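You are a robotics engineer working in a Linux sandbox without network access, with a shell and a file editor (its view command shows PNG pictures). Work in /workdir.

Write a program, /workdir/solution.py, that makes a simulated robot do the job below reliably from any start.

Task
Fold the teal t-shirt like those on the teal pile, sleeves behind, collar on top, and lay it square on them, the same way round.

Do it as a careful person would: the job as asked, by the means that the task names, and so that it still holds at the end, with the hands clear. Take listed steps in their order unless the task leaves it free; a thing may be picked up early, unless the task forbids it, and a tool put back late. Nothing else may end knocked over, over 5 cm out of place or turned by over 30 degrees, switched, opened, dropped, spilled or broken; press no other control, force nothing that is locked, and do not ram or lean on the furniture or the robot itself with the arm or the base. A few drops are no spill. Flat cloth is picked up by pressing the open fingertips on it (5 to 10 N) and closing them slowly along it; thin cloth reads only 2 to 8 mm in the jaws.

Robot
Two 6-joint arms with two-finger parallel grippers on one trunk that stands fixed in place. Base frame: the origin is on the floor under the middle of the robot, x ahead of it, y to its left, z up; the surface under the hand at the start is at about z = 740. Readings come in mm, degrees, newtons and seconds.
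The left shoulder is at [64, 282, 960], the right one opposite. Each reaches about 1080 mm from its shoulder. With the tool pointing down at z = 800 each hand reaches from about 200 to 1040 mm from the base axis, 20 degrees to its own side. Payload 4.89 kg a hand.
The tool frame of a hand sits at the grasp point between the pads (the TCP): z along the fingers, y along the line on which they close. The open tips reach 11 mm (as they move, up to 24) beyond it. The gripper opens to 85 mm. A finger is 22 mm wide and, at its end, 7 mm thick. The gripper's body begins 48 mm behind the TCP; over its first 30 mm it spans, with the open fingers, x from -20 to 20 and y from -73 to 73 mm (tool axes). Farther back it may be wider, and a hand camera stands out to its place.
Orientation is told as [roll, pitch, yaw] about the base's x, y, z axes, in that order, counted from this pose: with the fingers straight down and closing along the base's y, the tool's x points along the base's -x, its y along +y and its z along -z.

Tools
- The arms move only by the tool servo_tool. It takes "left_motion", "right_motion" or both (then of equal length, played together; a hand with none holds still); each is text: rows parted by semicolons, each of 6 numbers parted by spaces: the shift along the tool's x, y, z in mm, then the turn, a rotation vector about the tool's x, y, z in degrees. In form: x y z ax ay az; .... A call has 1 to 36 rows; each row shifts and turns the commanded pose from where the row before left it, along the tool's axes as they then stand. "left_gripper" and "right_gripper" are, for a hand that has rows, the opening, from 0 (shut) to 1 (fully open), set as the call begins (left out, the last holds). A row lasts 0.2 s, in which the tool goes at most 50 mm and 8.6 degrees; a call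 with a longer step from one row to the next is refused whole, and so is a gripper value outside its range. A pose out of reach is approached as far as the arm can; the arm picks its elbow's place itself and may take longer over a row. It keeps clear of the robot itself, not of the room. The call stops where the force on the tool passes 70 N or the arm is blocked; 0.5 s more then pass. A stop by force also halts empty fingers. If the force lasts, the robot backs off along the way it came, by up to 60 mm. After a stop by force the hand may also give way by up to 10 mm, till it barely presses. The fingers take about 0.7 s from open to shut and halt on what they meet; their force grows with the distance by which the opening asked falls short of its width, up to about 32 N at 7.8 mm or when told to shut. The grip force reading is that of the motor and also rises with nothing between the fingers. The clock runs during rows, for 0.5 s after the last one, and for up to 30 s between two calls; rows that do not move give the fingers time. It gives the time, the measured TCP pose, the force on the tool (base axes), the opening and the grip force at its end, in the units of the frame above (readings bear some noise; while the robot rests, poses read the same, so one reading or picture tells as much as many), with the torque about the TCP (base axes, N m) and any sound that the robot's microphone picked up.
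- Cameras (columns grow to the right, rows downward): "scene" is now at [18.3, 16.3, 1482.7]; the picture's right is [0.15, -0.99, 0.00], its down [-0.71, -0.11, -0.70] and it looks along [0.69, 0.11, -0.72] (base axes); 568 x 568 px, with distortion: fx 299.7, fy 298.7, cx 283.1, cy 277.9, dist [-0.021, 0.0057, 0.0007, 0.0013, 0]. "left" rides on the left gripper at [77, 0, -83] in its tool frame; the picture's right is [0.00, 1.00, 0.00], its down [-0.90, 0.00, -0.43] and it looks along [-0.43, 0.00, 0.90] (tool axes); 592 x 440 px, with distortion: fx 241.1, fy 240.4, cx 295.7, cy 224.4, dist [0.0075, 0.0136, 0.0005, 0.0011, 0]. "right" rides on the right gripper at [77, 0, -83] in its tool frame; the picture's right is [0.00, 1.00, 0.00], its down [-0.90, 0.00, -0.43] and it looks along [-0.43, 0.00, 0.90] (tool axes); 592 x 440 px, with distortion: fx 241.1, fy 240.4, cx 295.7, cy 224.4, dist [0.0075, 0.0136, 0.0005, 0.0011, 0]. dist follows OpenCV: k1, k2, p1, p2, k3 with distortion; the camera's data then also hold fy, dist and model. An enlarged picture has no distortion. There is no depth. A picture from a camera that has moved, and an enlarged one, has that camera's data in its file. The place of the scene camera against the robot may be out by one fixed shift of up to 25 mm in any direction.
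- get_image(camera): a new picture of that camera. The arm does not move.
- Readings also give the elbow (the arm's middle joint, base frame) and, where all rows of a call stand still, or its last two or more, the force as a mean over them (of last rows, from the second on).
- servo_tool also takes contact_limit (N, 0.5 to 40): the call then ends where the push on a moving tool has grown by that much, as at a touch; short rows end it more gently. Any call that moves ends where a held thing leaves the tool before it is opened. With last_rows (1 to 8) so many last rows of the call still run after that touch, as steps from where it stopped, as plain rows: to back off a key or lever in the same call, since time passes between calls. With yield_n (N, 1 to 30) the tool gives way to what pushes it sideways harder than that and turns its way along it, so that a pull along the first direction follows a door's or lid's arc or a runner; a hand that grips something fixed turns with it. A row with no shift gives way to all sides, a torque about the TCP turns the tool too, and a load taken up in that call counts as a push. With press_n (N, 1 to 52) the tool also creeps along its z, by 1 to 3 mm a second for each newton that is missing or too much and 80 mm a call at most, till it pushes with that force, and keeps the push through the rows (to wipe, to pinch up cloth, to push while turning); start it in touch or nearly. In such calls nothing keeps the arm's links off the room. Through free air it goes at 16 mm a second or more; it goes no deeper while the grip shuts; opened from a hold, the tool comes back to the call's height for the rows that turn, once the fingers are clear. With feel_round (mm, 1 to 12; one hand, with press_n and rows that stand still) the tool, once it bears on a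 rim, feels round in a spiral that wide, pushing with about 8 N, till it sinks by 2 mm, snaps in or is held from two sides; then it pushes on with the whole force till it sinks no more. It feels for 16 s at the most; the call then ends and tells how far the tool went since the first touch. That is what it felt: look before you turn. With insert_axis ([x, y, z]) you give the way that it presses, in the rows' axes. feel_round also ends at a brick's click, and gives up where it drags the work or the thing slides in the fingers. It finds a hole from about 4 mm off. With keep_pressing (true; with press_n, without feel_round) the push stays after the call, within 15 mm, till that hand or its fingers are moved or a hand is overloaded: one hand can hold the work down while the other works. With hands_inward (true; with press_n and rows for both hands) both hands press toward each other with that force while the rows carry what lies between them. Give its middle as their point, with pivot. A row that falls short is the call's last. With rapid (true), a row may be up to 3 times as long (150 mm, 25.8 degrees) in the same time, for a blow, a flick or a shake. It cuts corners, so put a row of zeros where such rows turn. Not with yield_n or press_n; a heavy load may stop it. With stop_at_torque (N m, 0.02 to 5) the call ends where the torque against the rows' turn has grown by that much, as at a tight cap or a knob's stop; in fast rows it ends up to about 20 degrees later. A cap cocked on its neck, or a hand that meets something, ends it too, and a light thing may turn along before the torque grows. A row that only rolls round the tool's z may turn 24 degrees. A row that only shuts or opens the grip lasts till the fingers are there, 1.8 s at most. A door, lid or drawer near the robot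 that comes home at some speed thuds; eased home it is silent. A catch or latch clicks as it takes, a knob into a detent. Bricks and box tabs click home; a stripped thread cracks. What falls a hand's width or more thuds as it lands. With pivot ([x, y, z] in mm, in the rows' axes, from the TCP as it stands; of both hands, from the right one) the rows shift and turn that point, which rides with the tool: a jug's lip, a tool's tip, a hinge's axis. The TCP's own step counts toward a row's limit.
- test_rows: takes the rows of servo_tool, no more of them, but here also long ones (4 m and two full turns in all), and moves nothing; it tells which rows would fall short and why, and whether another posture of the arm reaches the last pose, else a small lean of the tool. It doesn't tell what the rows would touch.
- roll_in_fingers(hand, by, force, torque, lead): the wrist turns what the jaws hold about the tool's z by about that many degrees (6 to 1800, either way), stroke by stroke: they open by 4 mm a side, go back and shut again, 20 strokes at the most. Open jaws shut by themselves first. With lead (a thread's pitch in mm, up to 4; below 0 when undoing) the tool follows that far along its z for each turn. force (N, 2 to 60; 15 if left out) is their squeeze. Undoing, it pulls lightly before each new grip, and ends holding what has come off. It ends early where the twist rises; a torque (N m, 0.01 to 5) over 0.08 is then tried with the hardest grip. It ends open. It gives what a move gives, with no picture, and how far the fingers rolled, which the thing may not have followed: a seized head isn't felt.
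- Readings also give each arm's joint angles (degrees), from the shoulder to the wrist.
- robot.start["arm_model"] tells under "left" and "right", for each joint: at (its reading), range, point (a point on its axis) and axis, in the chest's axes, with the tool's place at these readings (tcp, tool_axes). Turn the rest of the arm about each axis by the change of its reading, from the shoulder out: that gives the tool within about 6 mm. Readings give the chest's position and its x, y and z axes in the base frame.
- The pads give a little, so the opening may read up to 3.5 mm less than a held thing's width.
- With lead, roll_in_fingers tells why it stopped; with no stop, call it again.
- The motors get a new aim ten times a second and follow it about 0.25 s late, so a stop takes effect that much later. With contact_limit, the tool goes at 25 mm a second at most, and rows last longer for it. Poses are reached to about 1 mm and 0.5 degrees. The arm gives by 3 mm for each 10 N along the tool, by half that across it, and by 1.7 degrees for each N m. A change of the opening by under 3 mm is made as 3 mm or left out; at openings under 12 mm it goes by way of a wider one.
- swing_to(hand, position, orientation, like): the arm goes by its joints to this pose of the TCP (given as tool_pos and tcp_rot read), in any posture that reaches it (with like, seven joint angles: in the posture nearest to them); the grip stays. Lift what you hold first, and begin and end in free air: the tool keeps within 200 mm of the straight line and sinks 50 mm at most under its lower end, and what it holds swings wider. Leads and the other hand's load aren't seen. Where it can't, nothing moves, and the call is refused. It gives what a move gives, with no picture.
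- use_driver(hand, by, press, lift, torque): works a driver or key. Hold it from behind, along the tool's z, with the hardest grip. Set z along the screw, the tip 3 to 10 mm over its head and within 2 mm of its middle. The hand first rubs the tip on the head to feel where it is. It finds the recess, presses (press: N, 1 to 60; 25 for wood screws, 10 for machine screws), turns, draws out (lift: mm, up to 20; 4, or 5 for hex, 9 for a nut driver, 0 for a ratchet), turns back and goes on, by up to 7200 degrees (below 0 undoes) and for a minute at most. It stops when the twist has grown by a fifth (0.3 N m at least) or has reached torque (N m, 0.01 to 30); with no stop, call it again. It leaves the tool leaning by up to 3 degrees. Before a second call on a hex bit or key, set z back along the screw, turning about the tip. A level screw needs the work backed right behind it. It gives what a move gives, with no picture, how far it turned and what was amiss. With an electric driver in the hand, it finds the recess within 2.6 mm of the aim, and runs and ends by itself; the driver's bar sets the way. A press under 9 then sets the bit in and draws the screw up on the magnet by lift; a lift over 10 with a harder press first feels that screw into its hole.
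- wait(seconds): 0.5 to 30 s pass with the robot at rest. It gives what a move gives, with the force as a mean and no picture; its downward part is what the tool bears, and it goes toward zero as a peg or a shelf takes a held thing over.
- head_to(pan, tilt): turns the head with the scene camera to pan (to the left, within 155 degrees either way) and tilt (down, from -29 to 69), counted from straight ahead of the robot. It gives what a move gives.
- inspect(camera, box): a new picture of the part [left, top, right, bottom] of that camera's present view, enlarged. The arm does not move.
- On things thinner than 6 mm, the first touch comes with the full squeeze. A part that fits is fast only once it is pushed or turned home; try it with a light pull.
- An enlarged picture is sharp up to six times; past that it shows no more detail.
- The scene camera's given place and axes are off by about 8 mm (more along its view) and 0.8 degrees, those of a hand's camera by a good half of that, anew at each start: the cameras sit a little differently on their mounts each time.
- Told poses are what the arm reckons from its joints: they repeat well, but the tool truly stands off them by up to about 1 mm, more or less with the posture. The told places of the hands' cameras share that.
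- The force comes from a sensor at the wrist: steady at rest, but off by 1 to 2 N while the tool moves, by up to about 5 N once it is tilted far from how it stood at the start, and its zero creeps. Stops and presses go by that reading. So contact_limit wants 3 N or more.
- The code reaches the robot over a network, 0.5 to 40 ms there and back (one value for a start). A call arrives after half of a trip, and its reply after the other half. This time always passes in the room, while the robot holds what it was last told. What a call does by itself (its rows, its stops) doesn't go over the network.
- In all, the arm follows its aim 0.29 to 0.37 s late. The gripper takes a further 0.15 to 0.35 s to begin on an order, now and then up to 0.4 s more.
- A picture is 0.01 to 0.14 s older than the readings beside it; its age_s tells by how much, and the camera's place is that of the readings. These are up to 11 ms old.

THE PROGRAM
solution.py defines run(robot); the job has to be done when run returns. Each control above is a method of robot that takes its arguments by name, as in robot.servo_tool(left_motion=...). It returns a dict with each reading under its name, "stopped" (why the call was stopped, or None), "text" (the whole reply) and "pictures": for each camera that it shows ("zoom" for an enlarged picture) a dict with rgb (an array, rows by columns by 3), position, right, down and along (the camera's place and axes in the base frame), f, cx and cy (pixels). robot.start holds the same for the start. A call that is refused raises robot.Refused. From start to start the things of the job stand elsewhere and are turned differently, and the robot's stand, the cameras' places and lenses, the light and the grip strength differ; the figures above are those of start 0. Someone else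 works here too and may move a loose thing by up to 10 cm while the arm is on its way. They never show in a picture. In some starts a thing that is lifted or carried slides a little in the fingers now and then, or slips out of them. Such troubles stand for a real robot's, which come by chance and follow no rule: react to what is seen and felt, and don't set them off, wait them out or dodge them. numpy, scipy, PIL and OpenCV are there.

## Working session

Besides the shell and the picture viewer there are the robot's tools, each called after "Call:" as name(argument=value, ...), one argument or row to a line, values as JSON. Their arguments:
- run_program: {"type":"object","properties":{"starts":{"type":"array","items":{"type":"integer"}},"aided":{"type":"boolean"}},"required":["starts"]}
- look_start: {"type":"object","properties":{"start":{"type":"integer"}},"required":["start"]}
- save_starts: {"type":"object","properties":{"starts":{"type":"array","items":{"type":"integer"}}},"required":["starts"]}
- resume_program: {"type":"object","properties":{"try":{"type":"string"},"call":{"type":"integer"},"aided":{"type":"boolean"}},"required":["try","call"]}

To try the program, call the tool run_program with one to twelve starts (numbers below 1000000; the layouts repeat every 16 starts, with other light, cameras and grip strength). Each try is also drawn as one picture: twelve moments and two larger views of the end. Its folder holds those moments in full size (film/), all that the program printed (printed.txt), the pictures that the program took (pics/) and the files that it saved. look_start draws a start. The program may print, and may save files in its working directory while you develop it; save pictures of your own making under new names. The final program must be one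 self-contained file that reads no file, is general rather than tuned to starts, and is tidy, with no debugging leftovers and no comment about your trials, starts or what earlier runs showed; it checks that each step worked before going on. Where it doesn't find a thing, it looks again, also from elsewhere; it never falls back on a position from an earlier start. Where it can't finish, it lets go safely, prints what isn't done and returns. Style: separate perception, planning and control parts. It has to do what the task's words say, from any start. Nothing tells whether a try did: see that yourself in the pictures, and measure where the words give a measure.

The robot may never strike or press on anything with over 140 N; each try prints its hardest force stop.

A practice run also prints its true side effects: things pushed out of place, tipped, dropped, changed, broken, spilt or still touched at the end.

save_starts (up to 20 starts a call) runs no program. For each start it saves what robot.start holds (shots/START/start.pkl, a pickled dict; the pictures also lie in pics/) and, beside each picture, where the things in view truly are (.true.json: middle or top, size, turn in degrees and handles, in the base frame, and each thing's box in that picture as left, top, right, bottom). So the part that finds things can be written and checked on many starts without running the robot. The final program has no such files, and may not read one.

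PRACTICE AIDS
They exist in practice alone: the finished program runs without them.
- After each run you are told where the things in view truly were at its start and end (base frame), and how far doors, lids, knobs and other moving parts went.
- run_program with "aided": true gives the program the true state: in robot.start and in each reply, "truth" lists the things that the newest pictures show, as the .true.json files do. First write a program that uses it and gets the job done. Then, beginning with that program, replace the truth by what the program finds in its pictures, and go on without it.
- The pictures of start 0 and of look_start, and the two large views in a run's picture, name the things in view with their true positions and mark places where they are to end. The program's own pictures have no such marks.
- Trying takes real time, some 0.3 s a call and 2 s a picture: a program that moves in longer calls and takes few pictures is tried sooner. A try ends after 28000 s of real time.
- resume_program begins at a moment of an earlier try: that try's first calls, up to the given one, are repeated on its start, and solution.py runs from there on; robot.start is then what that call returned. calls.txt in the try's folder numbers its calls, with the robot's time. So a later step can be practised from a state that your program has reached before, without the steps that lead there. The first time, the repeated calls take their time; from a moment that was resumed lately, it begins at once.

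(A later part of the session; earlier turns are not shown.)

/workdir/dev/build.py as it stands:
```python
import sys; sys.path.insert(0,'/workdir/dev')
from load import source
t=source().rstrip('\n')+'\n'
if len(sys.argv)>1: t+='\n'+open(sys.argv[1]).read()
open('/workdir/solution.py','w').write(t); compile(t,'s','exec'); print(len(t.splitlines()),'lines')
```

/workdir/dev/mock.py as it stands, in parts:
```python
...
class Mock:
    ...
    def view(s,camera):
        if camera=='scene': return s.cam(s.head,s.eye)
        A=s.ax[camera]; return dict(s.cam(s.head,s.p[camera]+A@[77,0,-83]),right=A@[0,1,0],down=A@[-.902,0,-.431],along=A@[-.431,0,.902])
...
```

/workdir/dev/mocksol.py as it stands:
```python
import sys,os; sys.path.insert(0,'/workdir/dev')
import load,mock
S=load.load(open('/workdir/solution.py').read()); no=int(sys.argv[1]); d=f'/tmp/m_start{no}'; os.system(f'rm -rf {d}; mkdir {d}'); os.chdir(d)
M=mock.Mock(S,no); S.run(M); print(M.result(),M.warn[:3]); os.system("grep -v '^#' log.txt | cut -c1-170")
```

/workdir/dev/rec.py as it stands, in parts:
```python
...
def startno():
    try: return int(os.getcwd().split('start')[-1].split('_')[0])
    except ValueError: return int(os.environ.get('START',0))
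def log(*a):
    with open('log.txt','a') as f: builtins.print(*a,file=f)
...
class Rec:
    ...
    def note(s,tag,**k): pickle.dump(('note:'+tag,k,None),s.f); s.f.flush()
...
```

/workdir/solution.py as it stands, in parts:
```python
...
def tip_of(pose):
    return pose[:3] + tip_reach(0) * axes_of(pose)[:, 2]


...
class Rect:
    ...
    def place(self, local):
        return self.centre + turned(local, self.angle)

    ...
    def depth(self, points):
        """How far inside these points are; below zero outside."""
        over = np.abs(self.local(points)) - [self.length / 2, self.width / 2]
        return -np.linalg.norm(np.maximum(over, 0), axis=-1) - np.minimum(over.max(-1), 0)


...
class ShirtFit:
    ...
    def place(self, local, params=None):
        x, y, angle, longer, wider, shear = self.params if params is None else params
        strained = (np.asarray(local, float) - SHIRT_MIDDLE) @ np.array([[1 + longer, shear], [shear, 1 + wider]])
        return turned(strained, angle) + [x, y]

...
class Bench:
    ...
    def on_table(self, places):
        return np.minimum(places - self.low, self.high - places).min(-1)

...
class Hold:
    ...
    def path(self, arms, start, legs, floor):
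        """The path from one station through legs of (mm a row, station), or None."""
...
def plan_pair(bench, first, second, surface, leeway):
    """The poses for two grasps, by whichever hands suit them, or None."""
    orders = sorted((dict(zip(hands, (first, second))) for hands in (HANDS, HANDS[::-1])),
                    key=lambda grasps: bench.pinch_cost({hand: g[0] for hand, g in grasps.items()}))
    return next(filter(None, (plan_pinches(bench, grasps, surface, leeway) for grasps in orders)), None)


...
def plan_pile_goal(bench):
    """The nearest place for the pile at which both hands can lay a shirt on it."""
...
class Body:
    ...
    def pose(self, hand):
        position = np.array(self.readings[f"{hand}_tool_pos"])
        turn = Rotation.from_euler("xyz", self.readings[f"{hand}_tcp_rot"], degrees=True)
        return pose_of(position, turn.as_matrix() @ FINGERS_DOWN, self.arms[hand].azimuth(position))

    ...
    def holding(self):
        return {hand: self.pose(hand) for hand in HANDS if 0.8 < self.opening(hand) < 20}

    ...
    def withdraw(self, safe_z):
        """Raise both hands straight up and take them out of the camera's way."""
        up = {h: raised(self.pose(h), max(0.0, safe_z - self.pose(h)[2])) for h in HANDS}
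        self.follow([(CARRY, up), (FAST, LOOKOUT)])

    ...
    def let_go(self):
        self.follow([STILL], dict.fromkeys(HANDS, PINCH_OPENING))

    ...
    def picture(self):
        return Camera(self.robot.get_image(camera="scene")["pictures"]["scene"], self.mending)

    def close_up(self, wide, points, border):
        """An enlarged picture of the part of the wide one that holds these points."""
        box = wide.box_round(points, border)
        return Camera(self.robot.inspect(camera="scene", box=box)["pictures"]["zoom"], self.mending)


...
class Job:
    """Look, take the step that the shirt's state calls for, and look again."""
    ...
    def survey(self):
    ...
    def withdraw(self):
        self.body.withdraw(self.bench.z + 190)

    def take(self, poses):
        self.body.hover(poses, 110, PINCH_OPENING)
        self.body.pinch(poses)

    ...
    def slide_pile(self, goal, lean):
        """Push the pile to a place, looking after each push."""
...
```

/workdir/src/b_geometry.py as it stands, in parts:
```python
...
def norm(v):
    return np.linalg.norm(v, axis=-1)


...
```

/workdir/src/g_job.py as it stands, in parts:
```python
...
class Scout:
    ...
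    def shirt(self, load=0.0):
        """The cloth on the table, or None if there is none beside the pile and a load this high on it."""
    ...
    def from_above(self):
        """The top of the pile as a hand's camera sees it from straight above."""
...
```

```bash
cd /workdir; cat > dev/trail.py <<'EOF'

import sys as _sys; _sys.path.insert(0,'/workdir/dev')
import rec as _rec, traceback as _tb, time as _time
LIMIT=3000
SNAPS=('down','taut')
def variant(no): pass
def main(job,R,no): job.run()
def run(robot):
    R=_rec.Rec(robot,LIMIT); no=_rec.startno(); variant(no); job=Job(R); body=job.body; scout=job.scout; G=globals()
    def wrap_(obj,name,after=None,before=None):
        f=obj[name] if isinstance(obj,dict) else getattr(obj,name)
        def g(*a,**k):
            if before: before(*a,**k)
            r=f(*a,**k)
            if after: after(r,*a,**k)
            return r
        obj.__setitem__(name,g) if isinstance(obj,dict) else setattr(obj,name,g)
    def bench_(): return {k:(dict(v.__dict__) if k=='pile' else v) for k,v in job.bench.__dict__.items() if k!='arms'}
    def snap(tag):
        if tag not in SNAPS or job.moves[-1] not in ('first side','second side','stack','packet'): return
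        pts=np.array([tip_of(body.pose(h)) for h in body.holding()] or [[600,0,740]])
        pts=np.vstack([pts,np.c_[pts[:,:2],np.full(len(pts),740.)]])
        cam=body.close_up(body.picture(),pts,95); R.note('snap',what=tag+' '+job.moves[-1],picture=cam.picture,n=R.n)
    def seen(patch,*a,**k):
        if patch: R.note('seen',picture=patch.view.camera.picture,low=patch.view.low,shape=patch.mask.shape,mask=np.packbits(patch.mask),mending=body.mending,
               bench=bench_(),n=R.n,moves=list(job.moves),truth=R.truth,folded=list(job.folded),length=job.length)
    wrap_(scout,'shirt',seen)
    wrap_(scout,'hanging',lambda r,hold:R.note('snap',what='hang '+job.moves[-1],picture=r.view.camera.picture,n=R.n,station=hold.station,mending=body.mending))
    wrap_(scout,'check_pile',lambda r,*a,**k:_rec.log('PILE',np.round(job.bench.pile.centre),np.round([job.bench.pile.angle,job.bench.pile.length,job.bench.pile.width,job.bench.pile_top,job.bench.z],1)))
    wrap_(scout,'from_above',lambda r,*a,**k:R.note('final',picture=r.camera.picture,bench=bench_(),truth=R.truth,n=R.n))
    wrap_(job,'take',before=lambda move,poses:(_rec.log('MOVE',move),R.note('take',poses=poses,move=move)))
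    wrap_(job,'recover',before=lambda *a,**k:_rec.log('TROUBLE',_sys.exc_info()[1]))
    wrap_(body,'let_go',before=lambda *a,**k:snap('down') if body.holding() else None)
    wrap_(body,'stretch',lambda r,*a,**k:snap('taut'))
    wrap_(Strip,'flaws',lambda r,*a:_rec.log('FLAWS',{k:round(float(v)) for k,v in r.items()}))
    wrap_(ShirtFit,'fold_offset',lambda r,*a:_rec.log('OFFSET %.0f'%r))
    wrap_(ShirtFit,'__init__',lambda r,s,patch,*a,**k:(_rec.log('FIT share %.2f up %d area %d %s'%(s.share,s.face_up,patch.area/1000,np.round(s.params,2).tolist())),a and R.note('fit',outline=s.place(s.points),share=s.share,up=s.face_up,params=s.params)))
    for name in ('plan_first_fold','plan_tuck','plan_strip_lift','plan_packet','plan_edge','plan_spreading_lay','plan_showing','plan_fold_pinches','plan_push'):
        wrap_(G,name,lambda r,*a,name=name,**k:None if r else _rec.log('NONE',name))
    try: main(job,R,no)
    except _rec.TimeUp: _rec.log('TIME UP')
    except Exception: _rec.log(_tb.format_exc())
    _rec.log('MOVES',job.moves)
EOF
cat > /tmp/v9.py <<'EOF'
LIMIT=700
def main(job,R,no):
    body,scout=job.body,job.scout
    scout.survey(); bench=job.bench
    _rec.log('BENCH',bench.low,bench.high,bench.z,np.round(body.mending,1))
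    patch=scout.shirt()
    # two-hand press on bare table
    pts=np.array([[x,y] for x in np.arange(bench.low[0]+80,800,40) for y in np.arange(-400,500,40)])
    ok=lambda q:(norm(q-patch.centre)>330)&(bench.pile.depth(q)<-90)&(bench.on_table(q)>60)&(q[:,0]>420)
    pts=pts[ok(pts)]
    for a in pts[np.argsort(-pts[:,1])][:6]:
        b=pts[np.argsort(np.abs(norm(pts-a)-500)+np.abs(pts[:,0]-a[0]))[0]]
        poses=plan_pair(bench,(a,0),(b,0),bench.z+3,90)
        if poses: break
    try: job.take('test',poses)
    except Trouble as e: _rec.log('T',e)
    body.let_go(); body.withdraw(bench.z)
    home=bench.pile.centre.copy(); goal=plan_pile_goal(bench); _rec.log('GOAL',goal.centre)
    if goal.depth(patch.outline).max()<-20:
        job.slide_pile(goal.centre,0); _rec.log('TRUTH',[(t['centre'],t['yaw']) for t in R.truth if t['name'].startswith('folded')])
        scout.from_above()
        job.slide_pile(home,20); _rec.log('HOME',home,bench.pile.centre)
    else: _rec.log('BLOCKED')
    try: scout.from_above()
    except Trouble as e: _rec.log('T',e)
EOF
cat dev/trail.py /tmp/v9.py > /tmp/t.py; python3 dev/build.py /tmp/t.py; export OMP_NUM_THREADS=1; sed -i 's/; _rec.log(.TRUTH.,\(.*\))$/; _rec.log("TRUTH",R.truth and \1)/' solution.py; timeout 300 python3 dev/mocksol.py 3 | tail -20
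```

```text
1860 lines
PILE [ 724. -572.] [ -0.9 397.8 289.6 776.  740. ]
BENCH [  386. -1006.] [1134.  488.] 739.9962179693565 [0. 0. 0. 0. 0. 0. 0. 0. 0.]
MOVE test
T the fingers caught no cloth
GOAL [ 600.16451758 -366.94320696]
BLOCKED
MOVES ['test']
x -295..207 y 168..581 neck [ 90. 301.] pile moved 0 []
```

Call:
run_program(
  starts=[18,21,0,9,10,14,3,8,13,4,1,7],
  aided=true,
)

```text
start 18: the program ran to its end; ended at 67 s after 52 calls; force stops 0; side effects: none; picture: runs/009_start18/film.png
truly, at the start (base frame, mm): teal t-shirt middle [765.0, -89.0, 781.0], its own corners (two of the hem, then the upper outer ends) [[640.0, -19.0, 742.0], [769.0, -70.0, 741.0], [666.0, -148.0, 743.0], [712.0, 2.0, 741.0]], the middle of its top edge [901.0, -125.0, 749.0], 13% lying open
truly, at the end (base frame, mm): teal t-shirt middle [765.0, -89.0, 781.0], its own corners (two of the hem, then the upper outer ends) [[640.0, -19.0, 742.0], [769.0, -70.0, 741.0], [666.0, -148.0, 743.0], [712.0, 2.0, 741.0]], the middle of its top edge [901.0, -125.0, 749.0], 13% lying open

start 21: the program ran to its end; ended at 61 s after 52 calls; force stops 1, the hardest at 70 N; side effects: none; picture: runs/009_start21/film.png
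truly, at the start (base frame, mm): teal t-shirt middle [731.0, -188.0, 781.0], its own corners (two of the hem, then the upper outer ends) [[589.0, -203.0, 742.0], [724.0, -171.0, 741.0], [684.0, -293.0, 743.0], [636.0, -144.0, 741.0]], the middle of its top edge [863.0, -139.0, 749.0], 13% lying open; folded teal t-shirt middle [823.0, -525.0, 769.0], turned -89.0 degrees; folded teal t-shirt middle [829.0, -521.0, 749.0], turned -91.0 degrees
truly, at the end (base frame, mm): teal t-shirt middle [731.0, -188.0, 781.0], its own corners (two of the hem, then the upper outer ends) [[589.0, -203.0, 742.0], [724.0, -171.0, 741.0], [684.0, -293.0, 743.0], [636.0, -144.0, 741.0]], the middle of its top edge [863.0, -139.0, 749.0], 13% lying open

start 0: the program ran to its end; ended at 72 s after 57 calls; force stops 1, the hardest at 70 N; side effects: none; picture: runs/009_start0/film.png
truly, at the start (base frame, mm): teal t-shirt middle [597.0, -36.0, 781.0], its own corners (two of the hem, then the upper outer ends) [[460.0, 6.0, 742.0], [596.0, -17.0, 741.0], [512.0, -114.0, 743.0], [526.0, 42.0, 741.0]], the middle of its top edge [737.0, -44.0, 749.0], 13% lying open; folded teal t-shirt middle [565.0, -487.0, 769.0], turned -86.0 degrees; folded teal t-shirt middle [568.0, -480.0, 749.0], turned -89.0 degrees
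truly, at the end (base frame, mm): teal t-shirt middle [597.0, -36.0, 781.0], its own corners (two of the hem, then the upper outer ends) [[460.0, 6.0, 742.0], [596.0, -17.0, 741.0], [512.0, -114.0, 743.0], [526.0, 42.0, 741.0]], the middle of its top edge [737.0, -44.0, 749.0], 13% lying open; folded teal t-shirt middle [565.0, -487.0, 769.0], turned -86.0 degrees

start 9: the program ran to its end; ended at 73 s after 57 calls; force stops 0; side effects: none; picture: runs/009_start9/film.png
truly, at the start (base frame, mm): teal t-shirt middle [440.0, 232.0, 781.0], its own corners (two of the hem, then the upper outer ends) [[298.0, 217.0, 742.0], [433.0, 249.0, 741.0], [393.0, 127.0, 743.0], [345.0, 276.0, 741.0]], the middle of its top edge [572.0, 280.0, 749.0], 13% lying open; folded teal t-shirt middle [480.0, -151.0, 769.0], turned -84.0 degrees; folded teal t-shirt middle [483.0, -141.0, 749.0], turned -86.0 degrees
truly, at the end (base frame, mm): teal t-shirt middle [440.0, 232.0, 781.0], its own corners (two of the hem, then the upper outer ends) [[298.0, 217.0, 742.0], [433.0, 249.0, 741.0], [393.0, 127.0, 743.0], [345.0, 276.0, 741.0]], the middle of its top edge [572.0, 280.0, 749.0], 13% lying open

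start 10: the program ran to its end; ended at 70 s after 57 calls; force stops 0; side effects: none; picture: runs/009_start10/film.png
truly, at the start (base frame, mm): teal t-shirt middle [509.0, 290.0, 781.0], its own corners (two of the hem, then the upper outer ends) [[369.0, 317.0, 742.0], [507.0, 309.0, 741.0], [433.0, 203.0, 743.0], [431.0, 360.0, 741.0]], the middle of its top edge [650.0, 297.0, 749.0], 13% lying open; folded teal t-shirt middle [428.0, -34.0, 769.0], turned -97.0 degrees; folded teal t-shirt middle [432.0, -34.0, 749.0], turned -100.0 degrees
truly, at the end (base frame, mm): teal t-shirt middle [509.0, 290.0, 781.0], its own corners (two of the hem, then the upper outer ends) [[369.0, 317.0, 742.0], [507.0, 309.0, 741.0], [433.0, 203.0, 743.0], [431.0, 360.0, 741.0]], the middle of its top edge [650.0, 297.0, 749.0], 13% lying open

start 14: the program ran to its end; ended at 93 s after 69 calls; force stops 0; side effects: none; picture: runs/009_start14/film.png
truly, at the start (base frame, mm): teal t-shirt middle [541.0, 169.0, 781.0], its own corners (two of the hem, then the upper outer ends) [[415.0, 236.0, 742.0], [544.0, 187.0, 741.0], [443.0, 108.0, 743.0], [486.0, 259.0, 741.0]], the middle of its top edge [678.0, 136.0, 749.0], 13% lying open; folded teal t-shirt middle [470.0, -336.0, 769.0], turned -84.0 degrees; folded teal t-shirt middle [473.0, -326.0, 749.0], turned -86.0 degrees
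truly, at the end (base frame, mm): teal t-shirt middle [541.0, 169.0, 781.0], its own corners (two of the hem, then the upper outer ends) [[415.0, 236.0, 742.0], [544.0, 187.0, 741.0], [443.0, 108.0, 743.0], [486.0, 259.0, 741.0]], the middle of its top edge [678.0, 136.0, 749.0], 13% lying open; folded teal t-shirt middle [481.0, -328.0, 769.0], turned -85.0 degrees; folded teal t-shirt middle [480.0, -323.0, 749.0], turned -86.0 degrees

start 3: the program ran to its end; ended at 66 s after 52 calls; force stops 1, the hardest at 70 N; side effects: none; picture: runs/009_start3/film.png
truly, at the start (base frame, mm): teal t-shirt middle [625.0, -256.0, 781.0], its own corners (two of the hem, then the upper outer ends) [[491.0, -208.0, 742.0], [626.0, -237.0, 741.0], [537.0, -330.0, 743.0], [559.0, -175.0, 741.0]], the middle of its top edge [765.0, -270.0, 749.0], 13% lying open; folded teal t-shirt middle [710.0, -571.0, 769.0], turned -91.0 degrees; folded teal t-shirt middle [715.0, -569.0, 749.0], turned -94.0 degrees
truly, at the end (base frame, mm): teal t-shirt middle [625.0, -256.0, 781.0], its own corners (two of the hem, then the upper outer ends) [[491.0, -208.0, 742.0], [626.0, -237.0, 741.0], [537.0, -330.0, 743.0], [559.0, -175.0, 741.0]], the middle of its top edge [765.0, -270.0, 749.0], 13% lying open

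start 8: the program ran to its end; ended at 96 s after 69 calls; force stops 1, the hardest at 70 N; side effects: none; picture: runs/009_start8/film.png
truly, at the start (base frame, mm): teal t-shirt middle [669.0, 1.0, 781.0], its own corners (two of the hem, then the upper outer ends) [[528.0, 26.0, 742.0], [667.0, 19.0, 741.0], [594.0, -87.0, 743.0], [590.0, 70.0, 741.0]], the middle of its top edge [809.0, 10.0, 749.0], 13% lying open; folded teal t-shirt middle [712.0, -553.0, 769.0], turned -85.0 degrees; folded teal t-shirt middle [716.0, -545.0, 749.0], turned -88.0 degrees
truly, at the end (base frame, mm): teal t-shirt middle [669.0, 1.0, 781.0], its own corners (two of the hem, then the upper outer ends) [[528.0, 26.0, 742.0], [667.0, 19.0, 741.0], [594.0, -87.0, 743.0], [590.0, 70.0, 741.0]], the middle of its top edge [809.0, 10.0, 749.0], 13% lying open

start 13: the program ran to its end; ended at 59 s after 51 calls; force stops 1, the hardest at 70 N; side effects: none; picture: runs/009_start13/film.png
truly, at the start (base frame, mm): teal t-shirt middle [773.0, -189.0, 781.0], its own corners (two of the hem, then the upper outer ends) [[632.0, -164.0, 742.0], [771.0, -170.0, 741.0], [698.0, -277.0, 743.0], [694.0, -120.0, 741.0]], the middle of its top edge [913.0, -179.0, 749.0], 13% lying open; folded teal t-shirt middle [689.0, -567.0, 769.0], turned -91.0 degrees; folded teal t-shirt middle [694.0, -565.0, 749.0], turned -93.0 degrees
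truly, at the end (base frame, mm): teal t-shirt middle [773.0, -189.0, 781.0], its own corners (two of the hem, then the upper outer ends) [[632.0, -164.0, 742.0], [771.0, -170.0, 741.0], [698.0, -277.0, 743.0], [694.0, -120.0, 741.0]], the middle of its top edge [913.0, -179.0, 749.0], 13% lying open

start 4: the program ran to its end; ended at 65 s after 52 calls; force stops 0; side effects: none; picture: runs/009_start4/film.png
truly, at the start (base frame, mm): teal t-shirt middle [707.0, -156.0, 781.0], its own corners (two of the hem, then the upper outer ends) [[599.0, -61.0, 742.0], [715.0, -139.0, 741.0], [597.0, -192.0, 743.0], [675.0, -56.0, 741.0]], the middle of its top edge [832.0, -220.0, 749.0], 13% lying open; folded teal t-shirt middle [714.0, -523.0, 769.0], turned -110.0 degrees; folded teal t-shirt middle [717.0, -511.0, 749.0], turned -112.0 degrees
truly, at the end (base frame, mm): teal t-shirt middle [707.0, -156.0, 781.0], its own corners (two of the hem, then the upper outer ends) [[599.0, -61.0, 742.0], [715.0, -139.0, 741.0], [597.0, -192.0, 743.0], [675.0, -56.0, 741.0]], the middle of its top edge [832.0, -220.0, 749.0], 13% lying open

start 1: the program ran to its end; ended at 83 s after 67 calls; force stops 1, the hardest at 70 N; side effects: none; picture: runs/009_start1/film.png
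truly, at the start (base frame, mm): teal t-shirt middle [447.0, 52.0, 781.0], its own corners (two of the hem, then the upper outer ends) [[306.0, 73.0, 742.0], [444.0, 70.0, 741.0], [375.0, -38.0, 743.0], [366.0, 119.0, 741.0]], the middle of its top edge [587.0, 66.0, 749.0], 13% lying open; folded teal t-shirt middle [575.0, -436.0, 769.0], turned -100.0 degrees; folded teal t-shirt middle [579.0, -433.0, 749.0], turned -102.0 degrees
truly, at the end (base frame, mm): teal t-shirt middle [447.0, 52.0, 781.0], its own corners (two of the hem, then the upper outer ends) [[306.0, 73.0, 742.0], [444.0, 70.0, 741.0], [375.0, -38.0, 743.0], [366.0, 119.0, 741.0]], the middle of its top edge [587.0, 66.0, 749.0], 13% lying open; folded teal t-shirt middle [570.0, -425.0, 769.0], turned -99.0 degrees; folded teal t-shirt middle [575.0, -430.0, 749.0], turned -101.0 degrees

start 7: the program ran to its end; ended at 109 s after 79 calls; force stops 0; side effects: none; picture: runs/009_start7/film.png
truly, at the start (base frame, mm): teal t-shirt middle [690.0, 13.0, 781.0], its own corners (two of the hem, then the upper outer ends) [[550.0, 43.0, 742.0], [688.0, 31.0, 741.0], [612.0, -72.0, 743.0], [613.0, 84.0, 741.0]], the middle of its top edge [830.0, 18.0, 749.0], 13% lying open; folded teal t-shirt middle [721.0, -487.0, 769.0], turned -92.0 degrees; folded teal t-shirt middle [726.0, -486.0, 749.0], turned -94.0 degrees
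truly, at the end (base frame, mm): teal t-shirt middle [690.0, 13.0, 781.0], its own corners (two of the hem, then the upper outer ends) [[550.0, 43.0, 742.0], [688.0, 31.0, 741.0], [612.0, -72.0, 743.0], [613.0, 84.0, 741.0]], the middle of its top edge [830.0, 18.0, 749.0], 13% lying open
```

```bash
cd /workdir/runs; grep -h -B2 -A1 "STOP.*70\|STOP.*force" 009_start{21,0,3,8,13,1}/log.txt | cut -c1-230 | grep -v "get_i\|inspe" | head -60; echo; grep -v '^#' 009_start*/log.txt | cut -c5-170 | head -120
```

```text
#10 servo 2/21 t=9.4  |R[580,-341,784][0,0,-121] F[-0.1,0.0,0.6] w0.0 g19
#11 servo 4/25 t=12.4 contact_limit |R[580,-341,764][0,0,-121] F[0.2,-0.2,0.9] w0.0 g19 STOP stopped in row 12 (right hand): the force on the tool changed by as much as was asked; the
#12 servo 4/28 t=14.8  |L[500,349,1180][0,0,0] F[-0.9,-0.4,-0.3] w0.0 g20 |R[499,-349,1180][0,0,0] F[-0.1,0.1,-0.3] w0.0 g19
--
#31 servo 3/63 t=33.3  |L[381,560,1149][0,0,0] F[0.2,-0.3,-0.3] w0.0 g19 |R[819,-524,936][0,0,-18] F[0.0,0.1,0.2] w0.0 g19
#32 servo 3/66 t=35.7  |R[817,-522,833][0,0,-18] F[0.0,0.2,0.6] w0.0 g19
#33 servo 8/74 t=39.9 contact_limit |R[818,-523,802][0,0,-18] F[-0.1,0.0,1.3] w0.0 g16 STOP stopped in row 18 (right hand): the force on the tool changed by as much as was asked; the
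#34 servo 4/78 t=41.8  |L[500,350,1180][0,0,0] F[-0.4,0.2,0.3] w0.0 g20 |R[498,-353,1180][0,-1,0] F[-0.4,0.3,0.3] w0.0 g19
--
#43 servo 2/93 t=48.9  |L[572,400,765][0,0,90] F[-0.5,0.3,0.4] w40.1 g0 |R[573,81,765][0,0,90] F[0.2,0.3,0.5] w40.1 g0
#44 servo 2/95 t=50.4 press_n |L[573,400,762][0,0,90] F[-0.7,0.0,5.4] w40.3 g1 |R[573,80,762][0,0,90] F[-0.6,-0.6,5.7] w40.3 g1
#45 servo 2/98 t=51.6  |L[572,400,764][0,0,90] F[-3.4,-0.4,11.7] w0.0 g18 |R[572,80,764][0,0,90] F[-2.6,-0.9,10.3] w0.0 g19 STOP stopped in row 1 (left hand): the force on the tool passed its limit at 70 N (the readings
T stopped in row 1 (left hand): the force on the tool passed its limit at 70 N (the readings are from after the stop); the commanded pose is now the measured one
--
#10 servo 2/25 t=10.2  |R[860,-579,783][0,0,-125] F[-0.3,0.4,1.0] w0.0 g17
#11 servo 4/28 t=13.1 contact_limit |R[860,-579,764][0,0,-125] F[0.0,0.0,1.6] w0.0 g18 STOP stopped in row 12 (right hand): the force on the tool changed by as much as was asked; the
#12 servo 4/32 t=16.3  |L[501,349,1179][0,0,0] F[0.3,0.0,-0.8] w0.0 g26 |R[500,-350,1180][0,0,0] F[0.2,0.0,0.8] w0.0 g18
--
#31 servo 2/70 t=34.9  |L[380,560,1150][0,0,0] F[0.6,-0.2,-0.5] w0.0 g25 |R[561,-486,935][0,0,-22] F[0.1,-0.8,1.5] w0.0 g18
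#32 servo 2/72 t=36.3  |R[560,-486,834][0,0,-23] F[-0.6,0.3,0.7] w0.0 g17
#33 servo 6/78 t=40.4 contact_limit |R[560,-486,803][0,0,-23] F[0.0,0.3,0.7] w0.0 g18 STOP stopped in row 18 (right hand): the force on the tool changed by as much as was asked; the
#34 servo 4/82 t=43.0  |L[500,351,1180][0,0,0] F[-0.1,-0.3,-0.2] w0.0 g26 |R[499,-350,1180][0,0,0] F[0.0,-0.4,0.4] w0.0 g18
--
#43 servo 2/98 t=51.6  |L[451,480,765][0,0,-90] F[0.4,0.0,-0.1] w40.0 g0 |R[452,281,764][0,0,90] F[-0.1,0.0,0.4] w40.0 g0
#44 servo 2/100 t=53.0 press_n |L[452,480,762][0,0,-90] F[-0.6,-0.4,5.7] w40.3 g2 |R[452,280,762][0,0,90] F[-0.5,-0.7,5.7] w40.3 g0
#45 servo 3/102 t=54.5  |L[452,479,764][0,0,-90] F[-2.1,-1.1,11.9] w0.0 g26 |R[451,281,764][0,0,90] F[-1.2,-1.1,8.4] w0.0 g22 STOP stopped in row 1 (left hand): the force on the tool passed its limit at 70 N (the readings
T stopped in row 1 (left hand): the force on the tool passed its limit at 70 N (the readings are from after the stop); the commanded pose is now the measured one
--
#10 servo 2/26 t=11.7  |R[819,-140,784][0,0,-100] F[-0.1,0.4,0.3] w0.0 g24
#11 servo 4/31 t=14.7 contact_limit |R[819,-140,764][0,0,-100] F[-0.6,0.3,1.0] w0.0 g25 STOP stopped in row 12 (right hand): the force on the tool changed by as much as was asked; the
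#12 servo 3/34 t=16.9  |L[500,350,1179][0,0,0] F[0.0,0.3,-0.2] w0.0 g34 |R[501,-351,1179][0,0,0] F[0.0,0.2,-0.2] w0.0 g24
--
#31 servo 2/74 t=37.0  |L[381,560,1150][-1,0,0] F[-0.5,0.0,0.0] w0.0 g34 |R[707,-566,936][0,0,-24] F[-0.2,0.5,0.7] w0.0 g25
#32 servo 3/77 t=39.3  |R[706,-567,833][0,0,-24] F[-0.4,-0.2,0.1] w0.0 g25
#33 servo 5/82 t=43.5 contact_limit |R[706,-567,803][0,0,-24] F[-0.4,0.0,0.3] w0.0 g35 STOP stopped in row 18 (right hand): the force on the tool changed by as much as was asked; the
#34 servo 5/87 t=45.3  |L[500,350,1180][0,0,0] F[0.5,-0.4,-0.2] w0.0 g33 |R[500,-351,1179][0,0,0] F[-0.2,-0.4,0.0] w0.0 g25
--
#43 servo 2/101 t=52.6  |L[475,400,765][0,0,90] F[0.4,-0.3,0.3] w40.0 g0 |R[475,40,766][0,0,90] F[-0.3,0.1,0.1] w40.0 g0
#44 servo 2/103 t=54.0 press_n |L[475,400,762][0,0,90] F[0.1,-0.2,4.9] w40.0 g1 |R[475,40,763][0,0,90] F[-0.7,-0.6,5.8] w40.3 g2
#45 servo 3/106 t=55.8  |L[474,400,764][0,0,90] F[-2.2,-0.5,11.4] w0.0 g33 |R[474,41,764][0,0,90] F[-2.7,-1.0,10.2] w0.0 g37 STOP stopped in row 1 (left hand): the force on the tool passed its limit at 70 N (the readings
T stopped in row 1 (left hand): the force on the tool passed its limit at 70 N (the readings are from after the stop); the commanded pose is now the measured one
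--
#10 servo 3/26 t=10.9  |R[860,-300,784][0,0,-110] F[0.0,0.4,0.4] w0.0 g16
#11 servo 4/30 t=13.9 contact_limit |R[860,-300,764][0,0,-110] F[-0.4,0.2,1.3] w0.0 g17 STOP stopped in row 12 (right hand): the force on the tool changed by as much as was asked; the
#12 servo 6/36 t=17.0  |L[501,351,1180][0,0,0] F[-0.1,-0.3,0.5] w0.0 g23 |R[503,-349,1180][0,0,0] F[-0.7,0.5,0.4] w0.0 g17
--
#31 servo 3/115 t=38.9  |L[380,560,1151][0,0,0] F[-0.1,-0.5,0.5] w0.0 g23 |R[704,-551,934][0,0,-23] F[-0.3,0.1,0.2] w0.0 g17
#32 servo 3/118 t=41.2  |R[706,-551,834][0,0,-23] F[0.3,0.1,0.4] w0.0 g16
#33 servo 8/126 t=45.2 contact_limit |R[707,-551,802][0,0,-23] F[-0.4,0.5,0.7] w0.0 g18 STOP stopped in row 17 (right hand): the force on the tool changed by as much as was asked; the
#34 servo 5/131 t=47.8  |L[500,350,1180][0,0,0] F[0.1,-0.6,0.3] w0.0 g22 |R[499,-348,1179][0,0,0] F[-0.1,0.2,0.1] w0.0 g16
--
#43 servo 3/152 t=56.1  |L[522,480,766][0,0,90] F[-0.5,-0.3,0.5] w39.9 g0 |R[522,-321,765][0,0,-90] F[-0.3,0.0,0.5] w39.9 g0
#44 servo 2/154 t=57.6 press_n |L[522,480,762][0,0,90] F[-1.2,-1.1,5.5] w40.3 g0 |R[522,-321,762][0,0,-90] F[-0.9,0.6,4.9] w40.3 g1
#45 servo 2/157 t=58.8  |L[522,480,763][0,0,90] F[-2.1,-1.7,10.5] w0.0 g20 |R[522,-322,764][0,0,-90] F[-2.9,0.7,11.2] w0.0 g20 STOP stopped in row 1 (right hand): the force on the tool passed its limit at 70 N (the reading
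T stopped in row 1 (right hand): the force on the tool passed its limit at 70 N (the readings are from after the stop); the commanded pose is now the measured one
--
#9 servo 3/21 t=8.2  |R[540,-340,784][0,0,-123] F[0.7,-0.1,-0.8] w0.0 g22
#10 servo 5/26 t=11.2 contact_limit |R[541,-340,764][0,0,-123] F[0.4,-0.3,0.4] w0.0 g22 STOP stopped in row 12 (right hand): the force on the tool changed by as much as was asked; the
#11 servo 5/32 t=13.5  |L[500,350,1179][0,0,0] F[-1.1,0.4,-0.4] w0.0 g32 |R[498,-349,1179][0,0,0] F[-0.1,-0.2,-0.8] w0.0 g22
--

start0/log.txt:PILE [ 555. -486.] [  2.  358.8 278.3 778.6 739.9]
start0/log.txt:BENCH [ 292. -752.] [1026.  676.] 739.8565121528253 [ 2.3  1.2 -9.1 -0.2  3.1 -1.4  0.3  0.7  0. ]
start0/log.txt:MOVE test
start0/log.txt:T stopped in row 1 (left hand): the force on the tool passed its limit at 70 N (the readings are from after the stop); the commanded pose is now the me
start0/log.txt:GOAL [ 555.0547383  -486.46778448]
start0/log.txt:TRUTH [([565.0, -487.0, 769.0], -86.0)]
start0/log.txt:HOME [ 555.0547383  -486.46778448] [ 555.0547383  -486.46778448]
start0/log.txt:MOVES ['test']
start1/log.txt:PILE [ 572. -430.] [-11.  359.5 278.9 778.5 740. ]
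start1/log.txt:BENCH [ 242. -762.] [978. 724.] 739.9562179693567 [ -4.3   3.4 -17.5  -1.9   2.4   9.7  -0.2   0.6  -0. ]
start1/log.txt:MOVE test
start1/log.txt:T stopped in row 1 (left hand): the force on the tool passed its limit at 70 N (the readings are from after the stop); the commanded pose is now the me
start1/log.txt:GOAL [ 561.60083007 -385.91459939]
start1/log.txt:PILE [ 563. -387.] [ -9.7 359.6 274.6 778.5 740. ]
start1/log.txt:TRUTH [([565.0, -391.0, 769.0], -99.0), ([570.0, -395.0, 749.0], -101.0)]
start1/log.txt:PILE [ 567. -422.] [ -9.8 359.4 273.6 778.5 740. ]
start1/log.txt:HOME [ 571.68768106 -429.76953569] [ 567.40217937 -421.7437889 ]
start1/log.txt:MOVES ['test']
start10/log.txt:PILE [424. -33.] [ -7.7 362.  274.4 778.4 740.6]
start10/log.txt:BENCH [ 196. -444.] [924. 972.] 740.556696016513 [  4.1  -1.4 -13.2  -1.    2.    3.2  -0.1  -0.2  -0.4]
start10/log.txt:MOVE test
start10/log.txt:T the fingers caught no cloth
start10/log.txt:GOAL [423.70895515 -32.9875627 ]
start10/log.txt:TRUTH []
start10/log.txt:HOME [423.70895515 -32.9875627 ] [423.70895515 -32.9875627 ]
start10/log.txt:MOVES ['test']
start13/log.txt:PILE [ 683. -566.] [ -2.3 357.1 276.5 778.7 740.2]
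start13/log.txt:BENCH [  444. -1002.] [1174.  474.] 740.1565121528253 [-5.9  7.7 -8.  -2.6  1.3  0.2 -0.2 -0.2 -0.4]
start13/log.txt:MOVE test
start13/log.txt:T stopped in row 1 (left hand): the force on the tool passed its limit at 70 N (the readings are from after the stop); the commanded pose is now the m
start13/log.txt:GOAL [ 633.46928284 -361.91162391]
start13/log.txt:BLOCKED
start13/log.txt:MOVES ['test']
start14/log.txt:PILE [ 466. -332.] [  4.5 360.  278.4 778.2 739.1]
start14/log.txt:BENCH [ 240. -578.] [978. 826.] 739.0562547424303 [-3.2 -5.2 -9.6  4.7 -0.6  1.3  0.1 -0.2 -0.6]
start14/log.txt:MOVE test
start14/log.txt:T the fingers caught no cloth
start14/log.txt:GOAL [ 500.99227742 -265.66678307]
start14/log.txt:PILE [ 490. -265.] [  5.1 369.  271.5 778.2 739.1]
start14/log.txt:TRUTH [([497.0, -265.0, 769.0], -84.0), ([494.0, -263.0, 749.0], -86.0)]
start14/log.txt:PILE [ 475. -326.] [  3.8 366.  273.8 778.2 739.1]
start14/log.txt:HOME [ 466.33714403 -332.18010301] [ 475.1078301  -325.92431696]
start14/log.txt:MOVES ['test']
start18/log.txt:PILE [ 763. -592.] [-14.6 353.8 277.4 778.3 739.5]
start18/log.txt:BENCH [ 442. -912.] [1170.  574.] 739.4562547424302 [-3.6 -0.  -5.9 -0.4  1.9 -2.9  0.2 -0.9 -0.8]
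start18/log.txt:MOVE test
start18/log.txt:T stopped in row 1 (left hand): the held thing left the tool; the commanded pose is now the measured one
start18/log.txt:GOAL [ 659.33904628 -263.17397993]
start18/log.txt:BLOCKED
start18/log.txt:MOVES ['test']
start21/log.txt:PILE [ 818. -525.] [-5.000e-01  3.571e+02  2.781e+02  7.776e+02  7.396e+02]
start21/log.txt:BENCH [  492. -1008.] [1224.  474.] 739.556365061539 [ 4.7  2.7 -7.3 -2.   2.   0.4 -0.5 -0.3 -0.1]
start21/log.txt:MOVE test
start21/log.txt:T stopped in row 1 (left hand): the force on the tool passed its limit at 70 N (the readings are from after the stop); the commanded pose is now the m
start21/log.txt:GOAL [ 684.73554047 -307.15133788]
start21/log.txt:BLOCKED
start21/log.txt:MOVES ['test']
start3/log.txt:PILE [ 708. -568.] [ -2.8 355.9 277.2 778.9 740.4]
start3/log.txt:BENCH [  394. -1006.] [1124.  474.] 740.3562179693566 [  7.2   3.9 -13.6   2.1   0.1   2.6  -0.1   0.4  -0.1]
start3/log.txt:MOVE test
start3/log.txt:T stopped in row 1 (left hand): the force on the tool passed its limit at 70 N (the readings are from after the stop); the commanded pose is now the me
start3/log.txt:GOAL [ 605.60910779 -384.97623236]
start3/log.txt:BLOCKED
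start3/log.txt:MOVES ['test']
start4/log.txt:PILE [ 714. -520.] [-20.9 356.8 279.2 777.8 739.5]
start4/log.txt:BENCH [ 392. -964.] [1126.  526.] 739.4562179693567 [-3.4  4.6 -9.7  1.9  0.8  0.1 -0.2 -0.6 -0.6]
start4/log.txt:MOVE test
start4/log.txt:T the fingers caught no cloth
start4/log.txt:GOAL [ 655.90882243 -225.77261072]
start4/log.txt:BLOCKED
start4/log.txt:MOVES ['test']
start7/log.txt:PILE [ 718. -485.] [ -3.4 356.5 277.7 779.3 740.7]
start7/log.txt:BENCH [ 392. -812.] [1122.  672.] 740.6562915154478 [  5.5  -6.   -4.6   2.9   4.6 -10.   -0.1   0.5   0.5]
start7/log.txt:MOVE test
start7/log.txt:T the fingers caught no cloth
start7/log.txt:GOAL [ 638.58246888 -340.32376915]
start7/log.txt:PILE [ 664. -345.] [ -1.9 355.5 273.6 779.3 740.7]
start7/log.txt:PILE [ 638. -340.] [ -1.8 345.6 272.2 779.3 740.7]
start7/log.txt:TRUTH [([634.0, -339.0, 769.0], -91.0)]
start7/log.txt:PILE [ 701. -473.] [  1.9 349.6 279.4 779.3 740.7]
start7/log.txt:PILE [ 713. -477.] [  1.6 352.5 280.6 779.3 740.7]
start7/log.txt:HOME [ 717.6370758  -485.15252708] [ 713.27692993 -477.47880916]
start7/log.txt:MOVES ['test']
start8/log.txt:PILE [ 708. -552.] [  3.  357.3 277.5 778.2 739.6]
start8/log.txt:BENCH [ 442. -860.] [1174.  624.] 739.556548926347 [  3.3   5.4 -11.4  -1.5   6.5  -1.6  -0.4   0.9   0.1]
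start8/log.txt:MOVE test
start8/log.txt:T stopped in row 1 (right hand): the force on the tool passed its limit at 70 N (the readings are from after the stop); the commanded pose is now the m
start8/log.txt:GOAL [ 644.18541819 -367.95761679]
start8/log.txt:PILE [ 657. -371.] [  4.1 359.  271.5 778.2 739.6]
start8/log.txt:TRUTH [([660.0, -369.0, 769.0], -85.0)]
start8/log.txt:PILE [ 701. -539.] [  3.3 355.2 291.8 778.2 739.6]
start8/log.txt:HOME [ 707.56814339 -552.36919492] [ 700.85827695 -539.09669392]
start8/log.txt:MOVES ['test']
start9/log.txt:PILE [ 475. -149.] [  4.9 360.2 280.  778.3 740. ]
start9/log.txt:BENCH [ 194. -532.] [922. 872.] 739.9562179693567 [ 1.1 -5.9 -4.2  0.6  2.4 -0.3 -0.1 -0.1  0.5]
start9/log.txt:MOVE test
start9/log.txt:T stopped in row 1 (right hand): the held thing left the tool; the commanded pose is now the measured one
start9/log.txt:GOAL [ 475.22440112 -149.04841459]
start9/log.txt:TRUTH []
start9/log.txt:HOME [ 475.22440112 -149.04841459] [ 475.22440112 -149.04841459]
start9/log.txt:MOVES ['test']
```

```bash
cd /workdir/runs; cut -c1-200 009_start7/log.txt | tail -52
```

```text
#39 get_i 1/93 t=
BENCH [ 392. -812.] [1122.  672.] 740.6562915154478 [  5.5  -6.   -4.6   2.9   4.6 -10.   -0.1   0.5   0.5]
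#40 get_i 1/94 t=
#41 inspe 1/96 t=
MOVE test
#42 servo 3/99 t=49.5  |L[510,478,866][0,0,90] F[-0.3,0.2,0.7] w40.0 g0 |R[470,-241,865][0,0,90] F[0.2,0.1,0.8] w40.0 g0
#43 servo 2/101 t=51.2  |L[512,480,766][0,0,90] F[-0.1,0.0,0.0] w40.0 g0 |R[472,-241,767][0,0,90] F[0.2,0.0,0.8] w40.0 g0
#44 servo 2/103 t=52.7 press_n |L[512,480,762][0,0,90] F[-0.7,-0.3,5.3] w40.0 g0 |R[472,-240,763][0,0,90] F[-0.6,-0.0,4.9] w40.5 g1
#45 servo 4/107 t=54.8  |L[512,479,764][0,0,90] F[-2.1,-1.3,12.2] w0.0 g32 |R[471,-240,764][0,0,90] F[-3.1,-0.4,13.1] w0.0 g32
T the fingers caught no cloth
#46 servo 2/109 t=56.7  |L[512,479,763][0,0,90] F[0.5,0.1,0.6] w40.0 g0 |R[471,-240,764][0,0,90] F[0.1,0.1,0.8] w40.0 g0
#47 servo 3/112 t=58.8  |L[500,350,1176][0,0,0] F[-0.5,-0.5,0.1] w40.0 g0 |R[500,-351,1175][0,0,0] F[0.0,0.0,0.0] w40.0 g0
GOAL [ 638.58246888 -340.32376915]
#48 servo 3/115 t=60.5  |L[379,560,1149][0,0,0] F[0.0,0.3,-0.2] w40.0 g0 |R[818,-672,887][0,0,-94] F[0.8,0.2,0.3] w84.9 g0
#49 servo 7/122 t=64.8  |R[736,-517,886][0,0,-93] F[0.0,-0.2,0.5] w84.9 g0
#50 servo 4/126 t=67.9  |L[501,352,1180][0,0,0] F[-0.1,0.1,0.2] w40.0 g0 |R[501,-348,1180][0,0,0] F[0.0,0.1,0.3] w84.9 g0
#51 head_ 2/127 t=69.4
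#52 get_i 2/130 t=
#53 inspe 1/131 t=
PILE [ 664. -345.] [ -1.9 355.5 273.6 779.3 740.7]
#54 servo 3/134 t=72.0  |L[380,560,1150][0,0,0] F[0.2,-0.1,0.1] w40.0 g0 |R[886,-383,888][0,0,-2] F[-0.2,0.5,0.6] w84.9 g0
#55 servo 5/139 t=76.0  |R[851,-378,886][0,0,-2] F[0.0,0.1,0.3] w84.9 g0
#56 servo 3/141 t=77.9  |L[500,350,1179][0,0,0] F[0.0,-0.7,-0.1] w40.0 g0 |R[499,-350,1179][0,0,0] F[-0.4,0.3,0.6] w84.9 g0
#57 get_i 1/143 t=
#58 inspe 1/144 t=
PILE [ 638. -340.] [ -1.8 345.6 272.2 779.3 740.7]
TRUTH [([634.0, -339.0, 769.0], -91.0)]
#59 servo 3/147 t=81.4  |L[380,559,1149][0,0,0] F[-0.2,0.0,-0.1] w40.0 g0 |R[587,-363,1222][0,13,-156] F[0.0,0.4,0.6] w84.9 g0
#60 servo 1/147 t=82.2  |R[587,-363,1222][0,13,-156] F[-0.1,0.4,0.6] w84.9 g0
#61 get_i 1/149 t=
#62 inspe 1/149 t=
#63 servo 3/152 t=85.2  |L[500,349,1180][0,0,0] F[-0.3,0.3,0.0] w40.0 g0 |R[500,-351,1179][0,0,0] F[-0.1,0.0,0.1] w84.9 g0
#64 servo 2/154 t=86.9  |L[380,560,1150][0,0,0] F[-0.2,0.1,-0.4] w40.0 g0 |R[539,-157,890][0,20,88] F[0.0,0.1,-0.4] w84.9 g0
#65 servo 7/162 t=91.5  |R[622,-310,888][0,20,88] F[-1.0,-0.1,-0.6] w84.9 g0
#66 servo 3/164 t=93.6  |L[500,350,1180][0,0,0] F[0.1,0.1,0.0] w40.0 g0 |R[501,-350,1181][0,0,0] F[-0.6,0.1,0.0] w84.9 g0
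#67 head_ 1/165 t=94.7
#68 get_i 1/166 t=
#69 inspe 1/167 t=
PILE [ 701. -473.] [  1.9 349.6 279.4 779.3 740.7]
#70 servo 3/170 t=97.4  |L[381,561,1150][0,0,0] F[-0.1,0.5,0.1] w40.0 g0 |R[478,-345,890][0,20,-178] F[-0.3,0.6,0.7] w84.9 g0
#71 servo 3/173 t=100.3  |R[503,-361,889][0,20,-178] F[-0.9,0.5,0.6] w84.9 g0
#72 servo 3/177 t=103.2  |L[500,349,1181][0,0,0] F[0.0,0.0,0.0] w40.0 g0 |R[501,-350,1181][0,0,0] F[0.0,0.1,0.6] w84.9 g0
#73 get_i 1/178 t=
#74 inspe 1/179 t=
PILE [ 713. -477.] [  1.6 352.5 280.6 779.3 740.7]
HOME [ 717.6370758  -485.15252708] [ 713.27692993 -477.47880916]
#75 servo 3/182 t=105.7  |L[379,560,1149][0,0,0] F[-0.2,0.1,-0.1] w40.0 g0 |R[658,-491,1221][0,13,-167] F[-0.2,0.9,0.8] w84.9 g0
#76 servo 1/183 t=106.6  |R[658,-491,1221][0,13,-167] F[-0.3,1.0,0.5] w84.9 g0
#77 get_i 1/184 t=
#78 inspe 1/185 t=
#79 servo 3/188 t=109.4  |L[501,350,1181][0,0,0] F[0.1,0.3,0.0] w40.0 g0 |R[500,-350,1180][0,0,0] F[0.1,-0.1,0.7] w84.9 g0
MOVES ['test']
```

```bash
cd /workdir/runs; grep -h "STOP" 00[2-8]_start*/log.txt | grep -v "changed by as much" | sed 's/.*STOP//' | cut -c1-100 | sed 's/row [0-9]*//' | sort | uniq -c; grep -B3 "passed its" 008_start*/log.txt | cut -c1-250 | head -40; grep -h -A4 "^MOVE" 008_start16/log.txt | cut -c1-220 | head -40
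```

```text
     13  stopped in  (left hand): the arm was blocked (arm near the other arm); the commanded 
      2  stopped in  (left hand): the force on the tool passed its limit at 70 N (the readings
      1  stopped in  (right hand): the force on the tool passed its limit at 70 N (the reading
008_start30/log.txt-#133 inspe 2/1816 t=
008_start30/log.txt-#134 get_i 2/1819 t=
008_start30/log.txt-FIT share 0.50 up 0 area 197 [85.37, 49.51, 46.73, -0.03, -0.02, 0.06] cpu 0.2
008_start30/log.txt:#135 servo 29/1848 t=205.9  |L[972,486,1203][34,-35,-37] F[-4.3,-2.1,-2.3] w3.1 g21 |R[743,-224,1212][3,-9,-13] F[0.4,2.3,0.0] w4.3 g21 STOP stopped in row 8 (left hand): the force on the tool passed its limit at 70 N (the reading
008_start30/log.txt:TROUBLE stopped in row 8 (left hand): the force on the tool passed its limit at 70 N (the readings are from after the stop); the commanded pose is now the measured one
MOVE one corner
#42 servo 2/71 t=43.1  |L[380,560,1150][0,0,0] F[0.2,0.6,0.2] w0.0 g29 |R[480,-1,878][0,0,84] F[-0.3,-0.2,0.3] w40.0 g0
#43 servo 11/82 t=44.6  |R[483,0,769][0,0,84] F[-0.2,-0.4,1.3] w40.0 g0
#44 servo 14/96 t=45.6 press_n |R[483,0,768][0,0,84] F[-0.1,0.1,2.2] w40.0 g0
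#45 servo 91/187 t=51.3  |R[483,0,768][0,0,84] F[0.1,0.2,3.1] w3.9 g15
--
MOVE ends
#55 servo 2/366 t=67.2  |L[381,444,875][0,0,42] F[0.2,0.3,0.0] w40.0 g0 |R[758,-97,871][0,1,39] F[0.1,-0.1,-0.1] w40.3 g0
#56 servo 9/375 t=68.7  |L[381,444,766][0,0,42] F[0.5,0.6,4.3] w40.0 g1 |R[759,-93,765][0,0,39] F[0.0,0.5,0.7] w40.3 g0
#57 servo 11/386 t=69.6 press_n |R[759,-93,764][0,0,39] F[-0.1,0.1,3.0] w40.3 g0
#58 servo 71/457 t=75.3  |L[381,444,767][0,0,42] F[0.8,-0.6,7.2] w3.9 g13 |R[759,-93,766][0,0,39] F[-0.7,0.6,5.0] w2.3 g38
--
MOVE shoulders
#71 servo 2/621 t=92.2  |L[508,110,877][0,0,-52] F[0.9,1.0,-0.3] w40.0 g0 |R[754,-209,874][-1,0,-52] F[0.4,0.0,0.0] w40.3 g0
#72 servo 10/631 t=94.0  |L[509,109,766][0,0,-53] F[-0.2,-0.7,3.7] w40.0 g0 |R[756,-207,765][0,0,-52] F[-0.1,0.2,0.4] w40.3 g0
#73 servo 12/643 t=94.9 press_n |R[756,-207,764][0,0,-52] F[-0.3,-0.6,4.3] w40.3 g0
#74 servo 106/749 t=100.6  |L[509,109,767][0,-1,-53] F[1.4,1.5,7.6] w3.1 g39 |R[757,-207,766][1,0,-52] F[0.4,-0.0,7.3] w4.4 g13
--
MOVE ends
#92 servo 2/1099 t=128.1  |L[747,449,874][0,0,-26] F[-0.5,0.5,1.2] w40.0 g0 |R[492,-75,874][0,0,-26] F[-0.1,0.0,0.2] w40.0 g0
#93 servo 14/1113 t=129.6  |L[749,450,767][0,0,-26] F[0.6,0.6,5.3] w40.3 g0 |R[493,-73,769][0,0,-26] F[-0.9,0.7,8.5] w40.3 g1
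#94 servo 60/1173 t=132.5  |L[749,450,769][0,0,-26] F[0.2,-1.3,8.9] w3.6 g39 |R[493,-73,770][1,0,-25] F[1.1,2.6,11.1] w2.3 g38
#95 servo 45/1218 t=135.5  |L[673,440,1454][9,-28,-2] F[-1.0,-0.3,0.1] w3.6 g39 |R[673,-136,1449][10,-38,-3] F[0.4,1.9,1.6] w2.3 g39
--
MOVE hem
#107 servo 2/1362 t=149.4  |L[360,223,876][0,0,-82] F[0.8,0.5,0.4] w40.3 g0 |R[413,-151,875][0,0,98] F[0.2,0.1,0.2] w40.0 g0
#108 servo 7/1368 t=150.9  |L[361,222,765][0,0,-82] F[0.7,0.0,2.0] w40.3 g0 |R[414,-148,765][0,0,98] F[-0.2,-0.1,1.1] w40.3 g0
#109 servo 9/1377 t=151.9 press_n |L[361,222,765][0,0,-82] F[0.0,0.3,5.9] w40.8 g1
#110 servo 10/1387 t=152.8 press_n |R[414,-149,764][0,0,98] F[-0.5,-0.2,4.0] w40.3 g0
--
MOVE hem
#124 servo 3/1647 t=178.8  |L[974,11,875][0,-31,0] F[-0.8,0.1,0.4] w40.3 g0 |R[700,-278,873][0,0,46] F[0.1,0.5,-0.3] w40.3 g0
#125 servo 8/1655 t=180.3  |L[977,10,767][0,-33,0] F[-1.0,0.0,0.9] w40.3 g0 |R[703,-279,766][0,0,46] F[-0.2,-0.1,2.8] w40.8 g0
#126 servo 10/1665 t=181.2 press_n |R[703,-280,766][0,0,46] F[-0.2,-0.5,4.4] w40.8 g0
#127 servo 9/1673 t=182.1 press_n |L[978,10,766][0,-33,0] F[-1.1,0.1,2.0] w40.3 g0
--
MOVE right side
#141 servo 3/1944 t=208.4  |L[501,359,875][0,1,-35] F[-0.1,0.9,0.8] w40.0 g0 |R[945,36,875][0,-31,-5] F[-0.7,0.7,0.6] w40.0 g0
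#142 servo 8/1952 t=209.9  |L[505,356,766][0,0,-35] F[0.8,0.7,3.2] w40.0 g0 |R[948,37,768][0,-32,-5] F[-0.3,1.0,0.9] w40.0 g0
#143 servo 9/1961 t=210.9 press_n |R[949,36,766][0,-32,-5] F[-0.5,1.1,0.4] w40.0 g0
```

```bash
cd /workdir; python3 dev/view.py 009_start7,009_start14,009_start8,009_start1,009_start0,009_start21,009_start18,009_start10 final 0:1 450
```

```text
8
```

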